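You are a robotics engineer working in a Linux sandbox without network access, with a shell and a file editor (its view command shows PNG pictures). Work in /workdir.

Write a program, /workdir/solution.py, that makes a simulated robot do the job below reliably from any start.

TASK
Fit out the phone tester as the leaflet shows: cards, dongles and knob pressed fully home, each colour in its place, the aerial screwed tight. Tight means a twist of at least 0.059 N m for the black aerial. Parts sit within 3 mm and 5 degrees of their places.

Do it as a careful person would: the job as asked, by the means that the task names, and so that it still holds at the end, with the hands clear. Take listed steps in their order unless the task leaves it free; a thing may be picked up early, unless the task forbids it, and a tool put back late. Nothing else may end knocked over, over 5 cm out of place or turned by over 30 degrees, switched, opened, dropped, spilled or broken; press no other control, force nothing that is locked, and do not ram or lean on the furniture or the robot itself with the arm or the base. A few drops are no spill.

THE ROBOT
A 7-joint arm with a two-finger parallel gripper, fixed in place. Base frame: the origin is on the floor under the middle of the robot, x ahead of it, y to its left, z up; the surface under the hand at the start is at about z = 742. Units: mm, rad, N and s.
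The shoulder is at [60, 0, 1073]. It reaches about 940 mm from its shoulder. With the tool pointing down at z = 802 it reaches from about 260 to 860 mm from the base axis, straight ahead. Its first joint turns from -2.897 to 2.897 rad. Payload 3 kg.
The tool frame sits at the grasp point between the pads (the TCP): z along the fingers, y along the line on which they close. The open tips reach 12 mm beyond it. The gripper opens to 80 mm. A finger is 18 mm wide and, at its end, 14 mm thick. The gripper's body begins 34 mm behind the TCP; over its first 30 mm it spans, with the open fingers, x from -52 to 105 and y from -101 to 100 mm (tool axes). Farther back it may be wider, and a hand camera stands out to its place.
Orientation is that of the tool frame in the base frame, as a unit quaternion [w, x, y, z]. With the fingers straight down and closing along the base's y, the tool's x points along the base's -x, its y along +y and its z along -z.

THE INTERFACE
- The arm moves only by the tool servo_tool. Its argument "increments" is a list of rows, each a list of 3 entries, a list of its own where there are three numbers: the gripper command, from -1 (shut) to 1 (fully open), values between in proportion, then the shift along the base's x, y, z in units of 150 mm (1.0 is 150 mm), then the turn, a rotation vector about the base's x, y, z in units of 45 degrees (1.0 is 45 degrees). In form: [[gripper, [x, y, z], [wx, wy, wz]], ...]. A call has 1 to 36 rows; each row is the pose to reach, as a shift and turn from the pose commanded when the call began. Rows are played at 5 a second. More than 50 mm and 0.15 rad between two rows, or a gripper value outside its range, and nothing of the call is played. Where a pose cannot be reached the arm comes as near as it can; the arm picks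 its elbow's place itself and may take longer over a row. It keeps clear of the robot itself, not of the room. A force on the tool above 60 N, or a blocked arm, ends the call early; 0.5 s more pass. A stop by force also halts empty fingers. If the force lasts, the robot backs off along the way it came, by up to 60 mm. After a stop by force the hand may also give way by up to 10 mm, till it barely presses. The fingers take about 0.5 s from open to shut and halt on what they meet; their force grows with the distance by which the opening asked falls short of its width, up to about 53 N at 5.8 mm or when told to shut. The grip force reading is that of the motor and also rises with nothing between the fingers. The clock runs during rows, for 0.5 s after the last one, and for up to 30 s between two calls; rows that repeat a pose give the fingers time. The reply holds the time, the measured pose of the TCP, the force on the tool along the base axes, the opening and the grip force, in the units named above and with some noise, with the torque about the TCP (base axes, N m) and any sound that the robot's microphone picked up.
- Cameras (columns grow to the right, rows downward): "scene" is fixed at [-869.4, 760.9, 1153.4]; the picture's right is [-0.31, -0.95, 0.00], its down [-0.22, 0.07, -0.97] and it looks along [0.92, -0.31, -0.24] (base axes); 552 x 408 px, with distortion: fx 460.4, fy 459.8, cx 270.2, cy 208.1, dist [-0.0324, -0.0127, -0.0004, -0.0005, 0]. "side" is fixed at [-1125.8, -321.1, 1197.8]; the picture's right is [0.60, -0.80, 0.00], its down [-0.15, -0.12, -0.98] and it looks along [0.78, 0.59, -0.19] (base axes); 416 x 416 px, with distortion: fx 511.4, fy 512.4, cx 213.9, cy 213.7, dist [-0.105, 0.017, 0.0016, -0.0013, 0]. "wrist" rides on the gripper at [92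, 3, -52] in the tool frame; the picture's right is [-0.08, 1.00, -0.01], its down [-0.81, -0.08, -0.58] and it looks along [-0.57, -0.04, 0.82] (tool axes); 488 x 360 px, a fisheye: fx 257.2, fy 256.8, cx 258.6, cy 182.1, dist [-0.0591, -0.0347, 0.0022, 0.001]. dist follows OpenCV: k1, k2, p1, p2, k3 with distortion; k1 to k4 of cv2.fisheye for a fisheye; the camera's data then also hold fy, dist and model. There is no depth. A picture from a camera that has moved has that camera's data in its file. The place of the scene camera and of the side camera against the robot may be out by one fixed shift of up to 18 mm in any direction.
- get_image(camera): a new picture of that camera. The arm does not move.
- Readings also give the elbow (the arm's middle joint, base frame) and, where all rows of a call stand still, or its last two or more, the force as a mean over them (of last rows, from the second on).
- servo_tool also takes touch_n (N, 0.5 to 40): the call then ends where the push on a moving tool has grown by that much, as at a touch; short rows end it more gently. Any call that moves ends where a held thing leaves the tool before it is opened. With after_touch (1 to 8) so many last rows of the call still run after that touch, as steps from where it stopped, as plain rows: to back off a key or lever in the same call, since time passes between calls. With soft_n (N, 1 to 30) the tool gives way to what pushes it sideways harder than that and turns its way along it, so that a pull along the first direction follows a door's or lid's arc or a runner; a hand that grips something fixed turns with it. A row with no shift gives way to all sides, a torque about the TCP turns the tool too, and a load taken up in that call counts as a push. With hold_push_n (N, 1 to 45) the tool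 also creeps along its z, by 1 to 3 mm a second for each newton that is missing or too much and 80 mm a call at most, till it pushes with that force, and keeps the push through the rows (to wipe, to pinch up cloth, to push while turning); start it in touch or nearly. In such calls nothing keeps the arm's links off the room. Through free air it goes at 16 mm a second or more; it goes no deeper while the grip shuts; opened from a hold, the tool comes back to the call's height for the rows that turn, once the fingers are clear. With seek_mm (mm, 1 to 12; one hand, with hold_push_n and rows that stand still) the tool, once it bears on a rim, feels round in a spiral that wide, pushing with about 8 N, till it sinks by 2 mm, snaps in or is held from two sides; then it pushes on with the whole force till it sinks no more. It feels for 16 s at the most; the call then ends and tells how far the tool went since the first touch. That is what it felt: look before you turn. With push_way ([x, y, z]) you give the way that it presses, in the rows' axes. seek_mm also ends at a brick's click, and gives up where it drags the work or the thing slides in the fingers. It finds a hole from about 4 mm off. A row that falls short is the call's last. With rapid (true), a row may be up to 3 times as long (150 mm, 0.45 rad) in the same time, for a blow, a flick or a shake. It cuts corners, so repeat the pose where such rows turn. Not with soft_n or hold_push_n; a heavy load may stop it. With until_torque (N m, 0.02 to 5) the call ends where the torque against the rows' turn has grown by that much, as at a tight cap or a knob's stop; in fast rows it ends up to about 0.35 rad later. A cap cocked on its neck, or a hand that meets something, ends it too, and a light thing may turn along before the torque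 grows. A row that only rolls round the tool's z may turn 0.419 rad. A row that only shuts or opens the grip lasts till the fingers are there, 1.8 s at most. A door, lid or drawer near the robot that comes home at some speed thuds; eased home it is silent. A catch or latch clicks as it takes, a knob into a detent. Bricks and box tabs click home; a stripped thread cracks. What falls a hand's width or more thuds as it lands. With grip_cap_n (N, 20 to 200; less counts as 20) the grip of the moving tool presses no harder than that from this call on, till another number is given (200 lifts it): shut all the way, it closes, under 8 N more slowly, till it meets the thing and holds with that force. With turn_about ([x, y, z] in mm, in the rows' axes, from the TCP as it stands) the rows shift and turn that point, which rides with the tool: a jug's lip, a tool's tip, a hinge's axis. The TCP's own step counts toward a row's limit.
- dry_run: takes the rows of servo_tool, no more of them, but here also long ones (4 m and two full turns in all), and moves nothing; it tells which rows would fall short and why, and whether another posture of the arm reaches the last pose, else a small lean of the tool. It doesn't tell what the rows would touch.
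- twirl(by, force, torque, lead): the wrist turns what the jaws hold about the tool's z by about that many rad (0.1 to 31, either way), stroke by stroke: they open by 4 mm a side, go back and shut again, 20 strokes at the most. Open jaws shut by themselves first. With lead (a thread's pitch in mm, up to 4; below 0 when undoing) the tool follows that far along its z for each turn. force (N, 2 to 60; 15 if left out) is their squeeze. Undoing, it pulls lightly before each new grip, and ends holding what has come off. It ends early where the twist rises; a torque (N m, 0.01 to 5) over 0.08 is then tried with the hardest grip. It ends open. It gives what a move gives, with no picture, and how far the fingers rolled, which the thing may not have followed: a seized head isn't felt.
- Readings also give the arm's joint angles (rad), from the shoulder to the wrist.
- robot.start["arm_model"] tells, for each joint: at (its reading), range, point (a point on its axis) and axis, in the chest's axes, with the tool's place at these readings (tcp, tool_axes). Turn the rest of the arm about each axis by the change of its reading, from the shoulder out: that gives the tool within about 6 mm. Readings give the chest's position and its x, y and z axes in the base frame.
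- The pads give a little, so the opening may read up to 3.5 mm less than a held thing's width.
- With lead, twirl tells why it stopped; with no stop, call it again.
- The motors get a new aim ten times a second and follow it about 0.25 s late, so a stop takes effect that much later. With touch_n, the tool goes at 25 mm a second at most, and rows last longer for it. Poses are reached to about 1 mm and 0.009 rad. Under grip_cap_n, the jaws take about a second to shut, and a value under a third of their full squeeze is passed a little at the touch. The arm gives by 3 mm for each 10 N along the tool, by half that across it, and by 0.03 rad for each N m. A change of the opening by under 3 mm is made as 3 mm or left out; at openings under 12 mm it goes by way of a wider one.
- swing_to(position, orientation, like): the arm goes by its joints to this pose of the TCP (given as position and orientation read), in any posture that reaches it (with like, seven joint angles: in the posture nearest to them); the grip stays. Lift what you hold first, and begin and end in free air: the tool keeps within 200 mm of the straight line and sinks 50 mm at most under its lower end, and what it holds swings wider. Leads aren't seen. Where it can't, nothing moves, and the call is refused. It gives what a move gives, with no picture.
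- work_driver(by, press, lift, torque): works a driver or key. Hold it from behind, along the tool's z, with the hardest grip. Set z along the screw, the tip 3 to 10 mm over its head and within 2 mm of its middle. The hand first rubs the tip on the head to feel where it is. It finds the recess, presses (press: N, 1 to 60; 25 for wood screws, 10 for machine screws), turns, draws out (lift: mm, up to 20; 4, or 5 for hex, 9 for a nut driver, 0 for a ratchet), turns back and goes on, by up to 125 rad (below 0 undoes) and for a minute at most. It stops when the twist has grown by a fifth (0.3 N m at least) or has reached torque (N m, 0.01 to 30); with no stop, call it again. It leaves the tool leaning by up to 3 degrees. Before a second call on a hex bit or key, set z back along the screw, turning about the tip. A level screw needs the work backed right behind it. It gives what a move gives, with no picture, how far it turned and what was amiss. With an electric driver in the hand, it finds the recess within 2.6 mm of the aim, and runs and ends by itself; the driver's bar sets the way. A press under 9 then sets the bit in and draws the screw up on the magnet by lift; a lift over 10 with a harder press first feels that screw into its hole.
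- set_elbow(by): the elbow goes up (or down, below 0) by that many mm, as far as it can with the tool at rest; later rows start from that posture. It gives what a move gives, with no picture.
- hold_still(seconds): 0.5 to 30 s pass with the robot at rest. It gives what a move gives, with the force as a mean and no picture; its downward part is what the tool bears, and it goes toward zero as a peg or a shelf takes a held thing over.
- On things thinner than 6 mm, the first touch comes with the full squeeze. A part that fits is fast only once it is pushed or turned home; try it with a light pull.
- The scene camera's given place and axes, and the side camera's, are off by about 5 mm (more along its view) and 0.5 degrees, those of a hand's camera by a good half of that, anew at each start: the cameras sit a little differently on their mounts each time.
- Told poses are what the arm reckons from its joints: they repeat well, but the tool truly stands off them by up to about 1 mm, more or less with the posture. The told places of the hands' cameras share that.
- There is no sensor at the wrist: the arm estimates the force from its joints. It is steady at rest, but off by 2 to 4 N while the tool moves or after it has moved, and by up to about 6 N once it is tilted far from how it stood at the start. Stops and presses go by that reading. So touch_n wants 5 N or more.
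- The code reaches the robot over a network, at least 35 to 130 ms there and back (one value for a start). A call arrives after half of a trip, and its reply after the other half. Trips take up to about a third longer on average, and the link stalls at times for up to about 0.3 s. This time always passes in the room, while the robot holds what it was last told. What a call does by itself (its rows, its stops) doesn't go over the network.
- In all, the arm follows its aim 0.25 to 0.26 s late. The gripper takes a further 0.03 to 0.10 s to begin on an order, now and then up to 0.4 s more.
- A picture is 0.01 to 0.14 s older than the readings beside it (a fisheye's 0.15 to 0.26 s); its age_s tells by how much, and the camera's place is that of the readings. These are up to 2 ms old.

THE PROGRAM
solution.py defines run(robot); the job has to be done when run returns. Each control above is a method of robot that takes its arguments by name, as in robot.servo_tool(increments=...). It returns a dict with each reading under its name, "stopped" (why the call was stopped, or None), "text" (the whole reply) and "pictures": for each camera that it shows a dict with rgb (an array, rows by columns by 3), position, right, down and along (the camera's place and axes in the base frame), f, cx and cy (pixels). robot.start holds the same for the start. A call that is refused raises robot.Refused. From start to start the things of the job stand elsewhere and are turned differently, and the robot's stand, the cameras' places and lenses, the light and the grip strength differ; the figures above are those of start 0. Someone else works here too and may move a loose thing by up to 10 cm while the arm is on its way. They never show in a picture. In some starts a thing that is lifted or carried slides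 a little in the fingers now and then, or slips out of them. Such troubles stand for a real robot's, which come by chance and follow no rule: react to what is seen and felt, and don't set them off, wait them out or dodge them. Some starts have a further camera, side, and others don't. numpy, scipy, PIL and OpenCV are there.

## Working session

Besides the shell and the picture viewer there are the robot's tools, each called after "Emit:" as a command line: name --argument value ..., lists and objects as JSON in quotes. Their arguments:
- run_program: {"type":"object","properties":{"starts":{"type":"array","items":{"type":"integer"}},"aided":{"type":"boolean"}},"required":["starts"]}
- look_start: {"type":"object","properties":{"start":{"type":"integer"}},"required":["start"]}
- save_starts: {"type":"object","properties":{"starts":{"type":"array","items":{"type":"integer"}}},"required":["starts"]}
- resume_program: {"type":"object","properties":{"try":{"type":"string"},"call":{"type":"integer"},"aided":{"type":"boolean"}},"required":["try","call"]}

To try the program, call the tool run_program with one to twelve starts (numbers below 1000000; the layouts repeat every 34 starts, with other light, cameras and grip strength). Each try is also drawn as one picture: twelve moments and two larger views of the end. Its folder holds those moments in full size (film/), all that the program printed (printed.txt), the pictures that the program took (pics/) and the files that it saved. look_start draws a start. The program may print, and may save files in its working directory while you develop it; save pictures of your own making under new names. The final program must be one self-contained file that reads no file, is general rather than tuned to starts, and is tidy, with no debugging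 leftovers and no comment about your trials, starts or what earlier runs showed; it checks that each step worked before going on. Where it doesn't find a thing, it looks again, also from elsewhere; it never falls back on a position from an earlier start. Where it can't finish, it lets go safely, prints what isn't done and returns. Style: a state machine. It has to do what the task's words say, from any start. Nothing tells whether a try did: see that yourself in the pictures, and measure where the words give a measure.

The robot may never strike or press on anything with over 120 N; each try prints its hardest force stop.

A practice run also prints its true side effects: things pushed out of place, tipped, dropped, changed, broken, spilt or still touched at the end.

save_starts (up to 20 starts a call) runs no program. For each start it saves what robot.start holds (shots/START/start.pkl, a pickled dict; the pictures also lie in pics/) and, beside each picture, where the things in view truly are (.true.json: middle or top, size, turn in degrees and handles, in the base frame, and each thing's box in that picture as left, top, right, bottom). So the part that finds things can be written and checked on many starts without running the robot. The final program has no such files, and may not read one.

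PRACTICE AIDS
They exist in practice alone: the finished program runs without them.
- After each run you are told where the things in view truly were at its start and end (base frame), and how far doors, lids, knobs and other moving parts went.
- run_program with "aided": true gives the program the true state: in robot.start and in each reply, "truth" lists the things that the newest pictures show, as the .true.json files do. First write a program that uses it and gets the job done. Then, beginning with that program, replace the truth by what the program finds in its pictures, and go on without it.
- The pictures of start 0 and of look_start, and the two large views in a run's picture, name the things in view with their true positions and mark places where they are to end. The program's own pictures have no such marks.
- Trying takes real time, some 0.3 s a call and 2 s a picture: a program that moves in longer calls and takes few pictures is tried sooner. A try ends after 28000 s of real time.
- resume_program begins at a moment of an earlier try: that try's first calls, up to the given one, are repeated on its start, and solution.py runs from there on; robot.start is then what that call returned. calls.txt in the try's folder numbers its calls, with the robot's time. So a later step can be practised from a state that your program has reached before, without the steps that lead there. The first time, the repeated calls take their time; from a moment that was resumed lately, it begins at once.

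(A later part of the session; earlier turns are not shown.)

```bash
cd /workdir && ls && wc -l src/*.py solution.py
```

```text
dev
mont.py
pics
runs
shots
solution.py
src
start0
summ.py
summ2.py
v
    30 src/00_head.py
   265 src/10_geometry.py
   169 src/20_models.py
   276 src/30_vision.py
   365 src/40_finders.py
   202 src/50_arm.py
   359 src/60_plan.py
   460 src/70_job.py
  2126 solution.py
  4252 total
```

```bash
cd /workdir && cat src/70_job.py
```

```text
# ---------------------------------------------------------------------------------------------
# The job
# ---------------------------------------------------------------------------------------------

TIGHTENING_TORQUE = 0.09
CLEAR_SPOT = (0, -80, 230)              # in the tester's frame
MOST_SETBACKS, MOST_STEPS = 10, 90      # for each part

# Aim in the tester's frame, turn from straight ahead, pitch and distance of the survey's views.
SURVEY = (((0, 90, 0), 0, 0.3, 400), ((-130, -30, 0), 50, -0.2, 330), ((0, 0, BOARD), 80, 0.3, 220),
          ((0, 0, BOARD), 0, -0.4, 190), ((0, 0, BOARD), -70, 0, 200), ((130, -30, 0), -50, -0.2, 330),
          ((0, 0, 0), 0, -0.25, 380))


class State(Enum):
    LOCATE = auto()
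    SURVEY = auto()
    INVENTORY = auto()
    CHOOSE = auto()
    FIND = auto()
    SWEEP = auto()
    PICK = auto()
    CARRY = auto()
    LAY = auto()
    INSERT = auto()
    PRESS = auto()
    SCREW = auto()
    CHECK = auto()
    RECOVER = auto()
    WITHDRAW = auto()
    END = auto()


class Job:
    """Each state is a method of its name, which returns the next state or raises a Setback."""

    def __init__(self, robot):
        self.arm, self.scene, self.state = Arm(robot), Scene(), State.LOCATE
        self.leaflet, self.views = None, []
        self.part, self.stroke = None, None
        self.place, self.aim = None, None       # where the part is bound for, and its pose there
        self.grasp, self.hold = None, None      # as it was taken, and as it was last seen
        self.steps, self.setbacks = Counter(), Counter()
        self.tries, self.just_found, self.checked = 0, None, False

    def run(self):
        while self.state is not State.END:
            state = self.state
            try:
                self.state = getattr(self, state.name.lower())()
            except Exception as setback:        # a refusal or a failed fit is a setback too
                print(f"{state.name} {self.part.name if self.part else 'bench'}: {setback}")
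                self.setbacks[self.part] += 1
                self.state = State.RECOVER
            self.steps[self.part] += 1
            if state is State.WITHDRAW:
                self.state = State.END
            elif self.setbacks[self.part] >= MOST_SETBACKS or self.steps[self.part] >= MOST_STEPS:
                self.state = State.WITHDRAW
        left = [part.name for part in self.pending] if self.scene.parts else ["everything"]
        print(f"Not done: {', '.join(left)}." if left else "The tester is fitted out.")

    # Means that the states share

    @property
    def pending(self):
        return [part for part in self.scene.parts if part.status is not Status.FITTED]

    @property
    def holding(self):
        return self.part is not None and self.part.status is Status.HELD

    def space(self, part=None):
        return Space(self.arm, self.scene, part)

    def follow(self, route):
        if not route:
            raise Setback("there is no free way")
        self.arm.move(*route)
        self.arm.raise_elbow()

    def travel(self, goal):
        space, grasp = self.space(), self.grasp if self.holding else None
        self.follow(space.route(goal, grasp) or self.unwind() and space.route(goal, grasp))

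    def set_jaws(self, opening):
        """Sets the empty jaws, once the hand is high enough for the fingers to move freely."""
        arm, space = self.arm, self.space()
        swept = sum((fingers(round(width)) for width in np.linspace(arm.opening, opening, 5)), ())
        rise = next((rise for rise in range(0, 81, 10)
                     if space.gap_to(Body(arm.pose.raised(rise), swept)) > 6), 0)
        if rise and arm.can_follow([arm.pose.raised(rise)]):
            arm.move(arm.pose.raised(rise), stride=10)
        arm.jaws(opening)

    def unwind(self):
        """Turns the wrist back, well over the bench, if it has turned over; tells whether it did."""
        arm = self.arm
        if not arm.is_wound:
            return False
        here, spot = arm.pose, self.scene.tester.world(CLEAR_SPOT)
        for rise, share in itertools.product((1, 0.8, 0.6), (1, 0.5, 0)):
            high = here.raised(rise * max(spot[2] - here.origin[2], 0))
            way = high, high.shifted(share * (spot - high.origin) * (1, 1, 0))
            if arm.can_follow(way):
                arm.move(*way)
                arm.swing_over(spot)
                return True
        return False

    def look(self, target, turn, pitch, distance, earlier=()):
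        """A view of the target, from as nearly that side as there is room for, and unlike the
        earlier ones. Each setback moves the viewpoint a little."""
        arm, space, gazes = self.arm, self.space(), []
        self.unwind()
        self.set_jaws(WIDE_OPEN)
        heading = self.scene.tester.yaw + QUARTER + turn + 0.25 * np.sin(2 * self.setbacks[self.part])
        for swerve, tilt, back in itertools.product(np.arange(-180, 180, 20) * DEG,
                                                    (0, 0.2, -0.2, 0.4, 0.6), (0, 50, 120)):
            axes = hand_axes(heading + swerve, pitch + tilt)
            gaze = Pose(target - axes @ arm.camera.world((0, 0, distance + back)), axes)
            repeats = any(view.camera.axes[:, 2] @ axes @ arm.camera.axes[:, 2] > 0.88 for view in earlier)
            gazes.append((abs(swerve) + 2 * abs(tilt) + 0.006 * back + 3 * repeats, gaze))
        routes = (space.route(gaze) for _, gaze in ranked(gazes) if space.gap(gaze, WIDE_OPEN) > 18)
        self.follow(next(filter(None, routes), None))
        return arm.view()

    def look_round(self, target, distance):
        views = []
        for turn in np.array([-95, 0, 95]) * DEG * np.sign(self.arm.posture(self.arm.pose).roll):
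            views.append(self.look(target, turn, 0, distance, views))
        return views

    def hover(self, tool, opening):
        """Goes over the part and checks that it is still there. Gives the tool's pose for it."""
        part = self.part
        self.set_jaws(opening + 18)
        self.travel(backed_off(tool))
        outline = part.kind.outline if part.pose.tilt <= STANDING else part.kind.whole_outline
        found = refit([part.contrasted(self.arm.view())], part.pose, outline, Pose.level(tool.origin),
                      doubt(1.5, 1.5), self.scene.bodies(part))
        shift = found.pose.origin - part.pose.origin
        if found.support > 0.35 and length(shift) < 3.5:
            part.pose, tool = part.pose.shifted(shift / 2), tool.shifted(shift / 2)
        elif found.visible > 8 and part is not self.just_found:
            raise Setback("it is not where it was")
        self.just_found = None
        self.arm.jaws(opening)
        return tool

    def close_in(self, tool):
        if self.arm.move(tool, stride=5, touch_n=10):
            raise Setback("the hand met something")
        self.arm.settle(tool)

    def let_go(self, status):
        part = self.part
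        part.pose = part.home.pose if status is Status.FITTED else self.arm.pose.carrying(self.hold.held)
        part.status = status
        self.arm.jaws(self.grasp.opening)
        self.arm.move(backed_off(self.arm.pose), stride=10, rest=1)

    def put_down(self):
        arm = self.arm
        arm.move(arm.pose.raised(self.scene.tester.origin[2] - arm.pose.origin[2]), stride=2, touch_n=6)
        self.let_go(Status.LOST)

    # The states

    def locate(self):
        """Finds the tester, looking round the robot if it is not in sight."""
        arm, self.scene = self.arm, Scene()
        first = bearing(arm.pose.origin - arm.shoulder)
        tester = spot_tester(arm.view())
        for turn in np.array([0, -40, 40, -80, -120]) * DEG:
            if tester is None:
                spot = arm.shoulder + 510 * towards(first + turn)
                spot[2] = ROUGH_BENCH_HEIGHT + 300
                self.travel(Pose(spot, hand_axes(first + turn)))
                tester = spot_tester(arm.view())
        if tester is None:
            raise Setback("the tester was not found")
        self.scene.tester = tester
        return State.SURVEY

    def survey(self):
        """Views the bench from all sides, and sets the camera's mount right on the tester."""
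        scene, tester = self.scene, self.scene.tester
        self.views, self.leaflet = [], None
        for aim, turn, pitch, distance in SURVEY:
            self.views.append(self.look(tester.world(aim), turn * DEG, pitch, distance))
            if self.leaflet is None:
                self.leaflet = find_leaflet(self.views[0], tester).sure("the leaflet")
                scene.fixtures = [Body(sheet_of(self.leaflet), SHEET)]
        for spread, wide in ((doubt(8, 8, 6, yaw=1.5, size=0.02), True), (doubt(1, 1, 1), False)):
            fits = [fit([view], tester, tester_outline, spread, wide=wide) for view in self.views]
            traces = [found.traces[0] for found in fits if found.support > 0.7]
            if len(traces) < 4:
                raise Setback("the tester was not seen well")
            tester = calibrate(traces, tester, self.arm.mount)
        self.leaflet = find_leaflet(self.views[0], tester).sure("the leaflet")
        scene.tester = tester
        scene.fixtures = [Body(sheet_of(self.leaflet), SHEET), Body(tester, TESTER_CASE),
                          Body(tester, TESTER_FITTINGS)]
        return State.INVENTORY

    def inventory(self):
        """Reads the leaflet, and lists each part with where it is and where it belongs."""
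        scene, tester, views, parts = self.scene, self.scene.tester, self.views, []
        views.append(self.look(sheet_of(self.leaflet).world((*PLAN_MIDDLE, 0)),
                               wrap(self.leaflet.yaw - tester.yaw), 0.15, 240))
        white, plan = read_plan(views[-1], self.leaflet)

        def add(kind, name, pose, spot, turn=0.0, colour=None):
            paints = [colour if paint is None else white / PAPER * paint for paint in kind.paints]
            home = Place(tester.child((*spot, kind.home), turn), kind.turns,
                         tester.scale * (kind.mouth - kind.home))
            parts.append(Part(kind, name, paints, home, pose))

        def screens():
            return scene.fixtures + [Body(part.pose, part.kind.solids) for part in parts]

        for kind in (CARD, DONGLE):
            rack = find_rack(views, tester, kind, screens()).sure(f"the {kind.name}s' rack")
            stock = read_rack(views, rack, kind, white)
            scene.fixtures.append(Body(rack, kind.rack))
            scene.seats[kind] = [Place(pose, 2, rack.scale * (kind.rack[0].high[2] - kind.rest))
                                 for pose, _ in stock.values()]
            farthest_first = -1 if tester.local(rack.origin)[0] < 0 else 1
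            for name, spot, turn in plan[kind][::farthest_first]:
                pose, colour = stock[name]
                add(kind, f"{name} {kind.name}", pose, spot, turn, colour)
        greys = [view.sorted_against(white * STEEL) for view in views]
        for kind, spot, its_views in ((KNOB, SHAFT, greys), (AERIAL, STUD, views)):
            found = find_standing(its_views, tester.child(kind.rest * UP), 380, kind, screens())
            add(kind, kind.name, found.sure(f"the {kind.name}", 0.53 - 0.04 * self.setbacks[None]), spot)
        scene.fixtures.append(Body(parts[-1].pose.child(-AERIAL.rest * UP), AERIAL_STAND))
        scene.seats[AERIAL] = [Place(parts[-1].pose, AERIAL.turns, 0)]
        scene.parts = parts
        return State.CHOOSE

    def choose(self):
        """Chooses a part of the leaflet's present step, and how to bring it home. Before that, a
        loose part that could not be grasped where it is when its turn comes is moved."""
        scene, pending = self.scene, self.pending
        if not pending:
            return State.WITHDRAW if self.checked else State.CHECK

        def precedence(part):
            return part.status is not Status.LOST, not part.sits_in(part.home), not scene.is_loose(part)

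        for part in sorted(pending, key=precedence):
            self.part, space = part, self.space(part)
            if part.status is Status.LOST:
                return State.FIND
            if part.sits_in(part.home):
                return State.SCREW if part.kind is AERIAL else State.PRESS
            plan = part.kind is pending[0].kind and space.way_home(part.pose)
            if not plan and scene.is_loose(part) and not space.later().way_home(part.pose):
                plan = space.way_aside() if part.pose.tilt <= STANDING else space.way_into_the_open()
            if plan:
                break
        else:
            self.part = pending[0]
            plan = self.setbacks[self.part] and self.space(self.part).way_into_the_open()
        if not plan:
            raise Setback("there is no room to grasp it")
        if isinstance(plan, Stroke):
            self.stroke = plan
            return State.SWEEP
        self.grasp, self.place = plan
        self.aim = self.space(self.part).placing(*plan)[1]
        return State.PICK

    def find(self):
        """Looks for a part round where it was last, and then all over the bench."""
        part, scene = self.part, self.scene

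        def ground(point):
            return replace(scene.tester, origin=np.append(point[:2], scene.tester.origin[2]))

        def best_pose(views, spot, half_width):
            finder = find_knob if part.kind is KNOB else find_part
            return finder(views, ground(spot), half_width, part, scene.bodies(), scene.free_seats(part))

        all_over = [scene.tester.world((x, -30, 0)) for x in (-150, 150)]
        for aims, distance, half_width in (([part.pose.origin], 290, 160), (all_over, 360, 380)):
            views = [view for aim in aims for view in self.look_round(ground(aim).origin, distance)]
            middle = best_pose(views, np.mean(aims, axis=0), half_width)[1].world(part.kind.middle)
            merit, pose = best_pose(views + self.look_round(middle, 190), middle, 65)
            if merit > 0.8 - 0.03 * self.setbacks[part]:
                part.pose, part.status, self.just_found = pose, Status.WAITING, part
                return State.CHOOSE
        raise Setback("it was not found")

    def sweep(self):
        """Moves a part that the fingers cannot get round toward the open."""
        arm, part, stroke = self.arm, self.part, self.stroke
        part.misgrips.append(part.pose.within(stroke.start))
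        part.strokes.append((part.pose, stroke))
        self.set_jaws(0)
        self.travel(stroke.start.raised(HOVER))
        self.close_in(stroke.start.raised(8 * stroke.drags))
        if not stroke.drags:
            arm.move(stroke.start.shifted(stroke.shift), stride=5, touch_n=8)
        elif arm.move(stroke.start.raised(-6), stride=1.5, touch_n=6):
            arm.move(*[arm.pose] * 4, arm.pose.shifted(stroke.shift), stride=4,
                     hold_push_n=8, push_way=[0, 0, -1])
        part.pose, part.status = part.pose.shifted(stroke.shift), Status.LOST
        arm.move(arm.pose.shifted(HOVER * UP - 4 * stroke.way), stride=10)
        return State.FIND

    def pick(self):
        """Takes the part, and lifts it off its seat."""
        arm, part, grasp = self.arm, self.part, self.grasp
        tool = self.hover(part.pose.holder(grasp.held), grasp.opening)
        shallow = grasp.bite < 6
        part.misgrips.append(grasp.held)
        self.close_in(backed_off(tool, 4 * shallow))
        if shallow:
            arm.move(backed_off(tool, -4), stride=1, touch_n=5)
        offset = (part.pose.within(arm.pose).origin - grasp.held.origin) * (1, 0, 1)
        arm.jaws(0)
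        if not (grasp.width - 4 if self.place.steady else 0.6) < arm.opening < grasp.width + 3.5:
            raise Setback("the jaws did not close on it")
        if part.pose.tilt > STANDING and arm.move(arm.pose.raised(15), stride=2, touch_n=20):
            raise Setback("the jaws have caught something fixed")
        part.misgrips.pop()
        self.grasp, part.status = replace(grasp, held=grasp.held.shifted(offset)), Status.HELD
        self.hold, self.tries = self.grasp, 0
        arm.move(tool.raised(HOVER), stride=8, rest=1)
        return State.CARRY

    def carry(self):
        """Brings the part over its place, and looks whether it has slid down in the fingers.
        Whether it has also turned is harder to see, and is asked only once it has not gone in."""
        arm, grasp, place = self.arm, self.grasp, self.place
        self.tries += 1
        self.travel(self.aim.holder(grasp.held).raised(place.depth + 20))
        if not place.steady:
            return State.LAY
        view = self.part.contrasted(arm.view())
        frame, spread = ((view.tool, doubt(x=2, y=0.3, z=2.5, pitch=4)) if self.tries == 2
                         else (Pose.level(view.tool.origin), doubt(x=0.6, y=0.6, z=4)))
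        found = refit([view], view.tool.carrying(grasp.held), grasp.kind.outline, frame, spread)
        held = found.pose.within(view.tool)
        has_slid = found.support > 0.6 and length(held.origin - grasp.held.origin) > 4
        self.hold = replace(grasp, held=held) if has_slid else grasp
        return State.INSERT

    def lay(self):
        """Lays the part down in the open, to be taken anew."""
        self.put_down()
        return State.FIND

    def insert(self):
        """Feels the part into its place. In its home, a push fit is pressed through its snap."""
        arm, part, place = self.arm, self.part, self.place
        tool, push_fit = self.aim.holder(self.hold.held), place is part.home and part.kind is not AERIAL

        def offset():
            return (arm.pose.origin - tool.origin) @ place.pose.axes

        self.close_in(tool.raised(place.depth + 8))
        unloaded, arm.snapped = arm.force, False
        arm.move(tool.raised(-4), stride=1.5, touch_n=6)
        entered, light_push = part.kind.entered, 14 if push_fit else 3
        if place.depth and not (arm.snapped or arm.press(unloaded, light_push, tool.origin[2] + entered)):
            if not arm.seek() and length(offset()) > entered:
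                raise Setback("it did not go in")
        if push_fit:
            slid = length(self.hold.held.origin - self.grasp.held.origin)
            arm.press(unloaded, 44, tool.origin[2] - 4 - slid)
        along, across, height = offset()
        beside = abs(across) > 3 if push_fit else np.hypot(along, across) > 4.5 and height < 1
        if beside and not arm.snapped:
            raise Setback("it went down beside its place")
        self.let_go(Status.FITTED if arm.snapped else Status.LOST if push_fit else Status.WAITING)
        return State.CHOOSE

    def press(self):
        """Presses a part that stands in its home with the shut fingertips."""
        arm, part = self.arm, self.part
        tool = self.space(part).over(part.home.pose.world(part.kind.top * UP) + FINGERTIP * UP, 0)
        self.set_jaws(0)
        self.travel(tool.raised(part.home.depth + 12))
        unloaded, arm.snapped = arm.force, False
        arm.move(tool.raised(-4), stride=1.5, touch_n=6)
        arm.press(unloaded, 48, tool.origin[2] - 4)
        height = arm.pose.origin[2] - tool.origin[2]
        arm.move(tool.raised(HOVER), stride=10)
        if not arm.snapped and abs(height) > 1.5:
            raise Setback("it did not go home")
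        part.pose, part.status = part.home.pose, Status.FITTED
        return State.CHOOSE

    def screw(self):
        """Turns the aerial on its stud till it takes the torque. Where the hand cannot stand
        upright so far out, it cranks, and twirls only a little to feel the torque."""
        arm, part = self.arm, self.part
        point = part.home.pose.world(AERIAL.grip * UP)
        outward = bearing(point - arm.shoulder)
        far = arm.posture(Pose(point, hand_axes(outward))).slack < 1
        tool = Pose(point, hand_axes(outward + 0.3, 5.5 * DEG)) if far else self.space(part).over(point, 20)
        self.hover(tool, 20)
        self.close_in(tool)
        for _ in range(5):
            if far:
                arm.crank(point, 4)
            arm.settle(tool)
            if arm.twirl(0.6 if far else 10, TIGHTENING_TORQUE, THREAD_PITCH):
                part.pose, part.status = part.home.pose, Status.FITTED
                arm.jaws(24)
                arm.move(arm.pose.raised(HOVER), stride=10)
                return State.CHOOSE
        raise Setback("it did not get tight")

    def check(self):
        """Looks the tester over once all is fitted. A part that is not seen in its home is looked for."""
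        self.checked = True
        views = self.look_round(self.scene.tester.world((0, 0, BOARD + 20)), 250)
        for part in self.scene.parts:
            if fit_in_home(views, part, self.scene.bodies(part)).support < 0.5:
                part.status = Status.LOST
        return State.CHOOSE

    def recover(self):
        """Backs off. A part that is still held is tried again or laid down, any other is looked for."""
        arm, part = self.arm, self.part
        if part is None:
            return State.LOCATE
        if self.holding and arm.opening < 1:
            back = part.pose.origin - arm.pose.origin
            part.pose = replace(part.pose, origin=arm.pose.origin + unit(back) * min(length(back), 80))
        if not self.holding or arm.opening < 1:
            part.status = Status.LOST
            arm.jaws(max(arm.asked_opening, arm.opening + 12))
        if arm.pose.origin[2] < self.scene.tester.origin[2] + 130:
            arm.move(backed_off(arm.pose), stride=8)
        if self.holding and self.tries >= 3:
            part.misgrips.append(self.grasp.held)
            space = self.space()
            self.place = min(self.scene.lying_places(part.kind, arm.pose.carrying(self.grasp.held)),
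                             key=lambda place: space.placing(self.grasp, place)[0])
            self.aim = self.place.pose
        return State.CARRY if self.holding else State.FIND

    def withdraw(self):
        """Sets down what is still held, and takes the hand clear."""
        arm, tester = self.arm, self.scene.tester
        if self.holding:
            self.put_down()
        if tester:
            spot = tester.world(CLEAR_SPOT)
            self.travel(Pose(spot, hand_axes(bearing(spot - arm.shoulder))))
        return State.END


def run(robot):
    Job(robot).run()
```

```bash
cd /workdir && cat src/50_arm.py
```

```text
# ---------------------------------------------------------------------------------------------
# The arm
# ---------------------------------------------------------------------------------------------

WIDE_OPEN = 80.0
UPPER_ARM, LOWER_ARM, FOREARM_KINK = 326.6, 392.8, 12.1 * DEG
HAND_LENGTH, WRIST_OFFSET = 207.0, 88.0
ARM_SPANS = (240.0, 716.5)
MOST_ROWS = 36


def hand_axes(heading, pitch=0.0, roll=0.0):
    """Fingers down and the camera facing the heading; a positive pitch raises its gaze."""
    return rotation(heading * UP) @ rotation((0, -pitch, 0)) @ rotation((roll, 0, 0)) * (-1, 1, -1)


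@dataclass(frozen=True, eq=False)
class Posture:
    """How the arm stands, with its elbow up, for a pose of the tool."""
    forearm: Pose
    roll: float      # of the last joint from the middle of its range, but for the tool's lean
    slack: float     # from the arm's limits: positive with a margin, -1 at them


class Arm:
    """Moves the robot by poses of its tool, and keeps its latest reading."""

    def __init__(self, robot):
        self.robot, self.reading, self.mount = robot, robot.start, Mount()
        model = robot.start["arm_model"]
        self.shoulder = np.add(robot.start["chest position"], model["point"][1])
        self.middle_roll, self.most_roll = np.mean(model["range"][6]), np.ptp(model["range"][6]) / 2
        self.camera = told_camera(robot.start["pictures"]["wrist"]).within(self.pose)
        self.asked_opening = WIDE_OPEN
        self.snapped = False

    @property
    def pose(self):
        return tool_pose(self.reading)

    @property
    def opening(self):
        return self.reading["width"]

    @property
    def force(self):
        return np.array(self.reading.get("mean force", self.reading["ft_force"]), float)

    @property
    def is_wound(self):
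        """Whether a far lean of the tool has turned the wrist over."""
        return abs(self.reading["joint angles"][4]) > 1.1

    def forearm(self, tool, roughly):
        """The forearm's pose, given roughly its direction, toward which the wrist is bent."""
        z = tool.axes[:, 2]
        wrist = tool.origin - HAND_LENGTH * z - WRIST_OFFSET * unit(roughly - (roughly @ z) * z)
        reach = wrist - self.shoulder
        cosine = (LOWER_ARM ** 2 + reach @ reach - UPPER_ARM ** 2) / (2 * LOWER_ARM * length(reach))
        dip = np.arccos(min(cosine, 1)) - np.arcsin(unit(reach)[2]) + FOREARM_KINK
        return Pose(wrist, rotation(bearing(reach) * UP) @ rotation((0, dip, 0)))

    def posture(self, tool):
        x, y, z = tool.axes.T
        straight = self.forearm(tool, tool.origin - self.shoulder + 200 * UP)
        forearm = self.forearm(tool, self.forearm(tool, straight.axes[:, 0]).axes[:, 0])
        outward = rotation(swing(-UP, z)) @ towards(bearing(forearm.origin - self.shoulder))
        roll, bent = (np.arctan2(way @ y, -way @ x) for way in (outward, forearm.axes[:, 0]))
        roll, added = wrap(roll - self.middle_roll), np.clip(wrap(bent - roll), -1.1, 1.1)
        span = length(forearm.origin - self.shoulder)
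        slack = min(span - ARM_SPANS[0], (ARM_SPANS[1] - span) / 3,
                    (self.most_roll - max(abs(roll), abs(roll + added))) / 0.08 - 1,
                    (0.5 - z @ straight.axes[:, 2]) / 0.04)
        return Posture(forearm, roll, slack)

    def upright_between(self, start, goal):
        """The pose with the fingers down that lies half way between two poses."""
        point = (start.origin + goal.origin) / 2
        roll = (self.posture(start).roll + self.posture(goal).roll) / 2
        return Pose(point, hand_axes(bearing(point - self.shoulder) - roll - self.middle_roll))

    def path(self, waypoints, stride, turn):
        """Poses from the first waypoint on, turning the way that the last joint allows."""
        poses = []
        for start, goal in zip(waypoints, waypoints[1:]):
            tilt, shift = swing(start.axes[:, 2], goal.axes[:, 2]), goal.origin - start.origin
            first, last, untwisted = (self.posture(pose).roll for pose in
                                      (start, goal, Pose(goal.origin, rotation(tilt) @ start.axes)))
            twist = last - first - wrap(untwisted - first)
            count = int(max(length(shift) / stride, np.hypot(length(tilt), twist) / turn)) + 1
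            poses += [Pose(start.origin + share * shift,
                           rotation(share * tilt) @ start.axes @ rotation(share * twist * UP))
                      for share in np.arange(1, count + 1) / count]
        return poses

    def rows(self, poses, since):
        rows, turn = [], np.zeros(3)
        for pose in poses:
            short = rotation_vector(pose.axes @ since.axes.T)
            turn = short if length(short - turn) < np.pi else short - 2 * np.pi * unit(short)
            rows.append([2 * self.asked_opening / WIDE_OPEN - 1,
                         ((pose.origin - since.origin) / 150).tolist(), (turn / (45 * DEG)).tolist()])
        return rows

    def can_follow(self, waypoints):
        poses = self.path([self.pose, *waypoints], 150, 0.5)
        return "would fall short" not in self.robot.dry_run(increments=self.rows(poses, self.pose))

    def note(self, reading):
        """Keeps a reading, and gives the reason why its call was stopped, if it was."""
        self.reading = reading
        self.snapped |= "snap" in str(reading.get("heard"))
        return reading["stopped"] or ""

    def move(self, *waypoints, stride=35.0, rest=2, **touch):
        """Goes through the waypoints. With touch_n, tells whether it stopped at a touch."""
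        since = self.pose
        poses = self.path([since, *waypoints], stride, 0.14)
        poses += poses[-1:] * rest
        for first in range(0, len(poses), MOST_ROWS):
            some = poses[first:first + MOST_ROWS]
            stopped = self.note(self.robot.servo_tool(increments=self.rows(some, since), **touch))
            if any(key.startswith("out of reach") for key in self.reading):
                raise Setback("the arm fell short")
            if "left the tool" in stopped:
                raise Setback("it slipped out of the fingers")
            if stopped and not touch:
                raise Setback(f"the arm was {stopped}")
            if stopped:
                return True
            since = some[-1]
        return False

    def settle(self, goal):
        """Takes out what is left of the way to a pose."""
        for _ in range(2):
            left = goal.within(self.pose)
            if length(left.origin) > 0.4 or length(rotation_vector(left.axes)) > 0.006:
                self.move(goal, stride=10)

    def raise_elbow(self):
        """Puts the elbow back up if it has wandered to one side."""
        if abs(self.posture(self.pose).forearm.local(self.reading["elbow"])[1]) > 70:
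            self.note(self.robot.set_elbow(by=300))

    def swing_over(self, point):
        """Swings into the usual posture, with the fingers down at this point."""
        heading = bearing(point - self.shoulder)
        turn = np.roll(Rotation.from_matrix(hand_axes(heading)).as_quat(), 1)
        self.note(self.robot.swing_to(position=point.tolist(), orientation=turn.tolist(),
                                      like=[heading, 0.2, 0, 2, 0, 0.9, 0]))

    def jaws(self, opening):
        opening = float(min(opening, WIDE_OPEN))
        if opening != self.asked_opening:
            self.asked_opening = opening
            self.move(self.pose, rest=1)

    def view(self):
        picture = self.robot.get_image(camera="wrist")["pictures"]["wrist"]
        return View(picture, told_camera(picture).holder(self.camera), self.opening, self.mount)

    def seek(self):
        """Feels round for the hole under the held thing, and tells whether it found one."""
        stopped = self.note(self.robot.servo_tool(increments=self.rows([self.pose] * 3, self.pose),
                                                  hold_push_n=10, seek_mm=5, push_way=[0, 0, -1]))
        return self.snapped or "it sank" in stopped

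    def press(self, unloaded, most_force, lowest):
        """Presses down in steps, giving way sideways, and then eases off. A snap comes a little
        short of home, so the push goes on till it is firmer than it was before the snap.
        Tells whether the thing snapped or got as low as it may."""
        start, asked, stopped, friction = self.pose.origin, np.zeros(3), False, 6.0
        for _ in range(30):
            load, low = self.force - unloaded, self.pose.origin[2] < lowest
            if not self.snapped:
                friction = max(friction, load[2])
            if low or stopped or load[2] > min(most_force, friction + 4):
                break
            step = np.append(0.12 * load[:2], -2.0)
            asked += step
            stopped = self.move(self.pose.shifted(step), touch_n=40)
        if asked.any() and not stopped:     # a stop eases the push by itself
            self.move(self.pose.shifted(self.pose.origin - start - asked), stride=5)
        return low or self.snapped

    def crank(self, point, strokes):
        """Screws down what stands upright at this point, with the hand leaning outward all along."""
        outward, opening = bearing(point - self.shoulder), self.asked_opening
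        arc = [Pose(point, hand_axes(outward + turn * DEG, 12 * DEG)) for turn in range(63, -64, -7)]
        for _ in range(strokes):
            self.settle(arc[0])
            self.jaws(0)
            self.move(*arc)
            self.jaws(opening)

    def twirl(self, angle, torque, lead):
        """Screws down what stands between the jaws, and tells whether that took the torque."""
        return "rose to the torque" in self.note(
            self.robot.twirl(by=angle, force=30, torque=torque, lead=lead))
```

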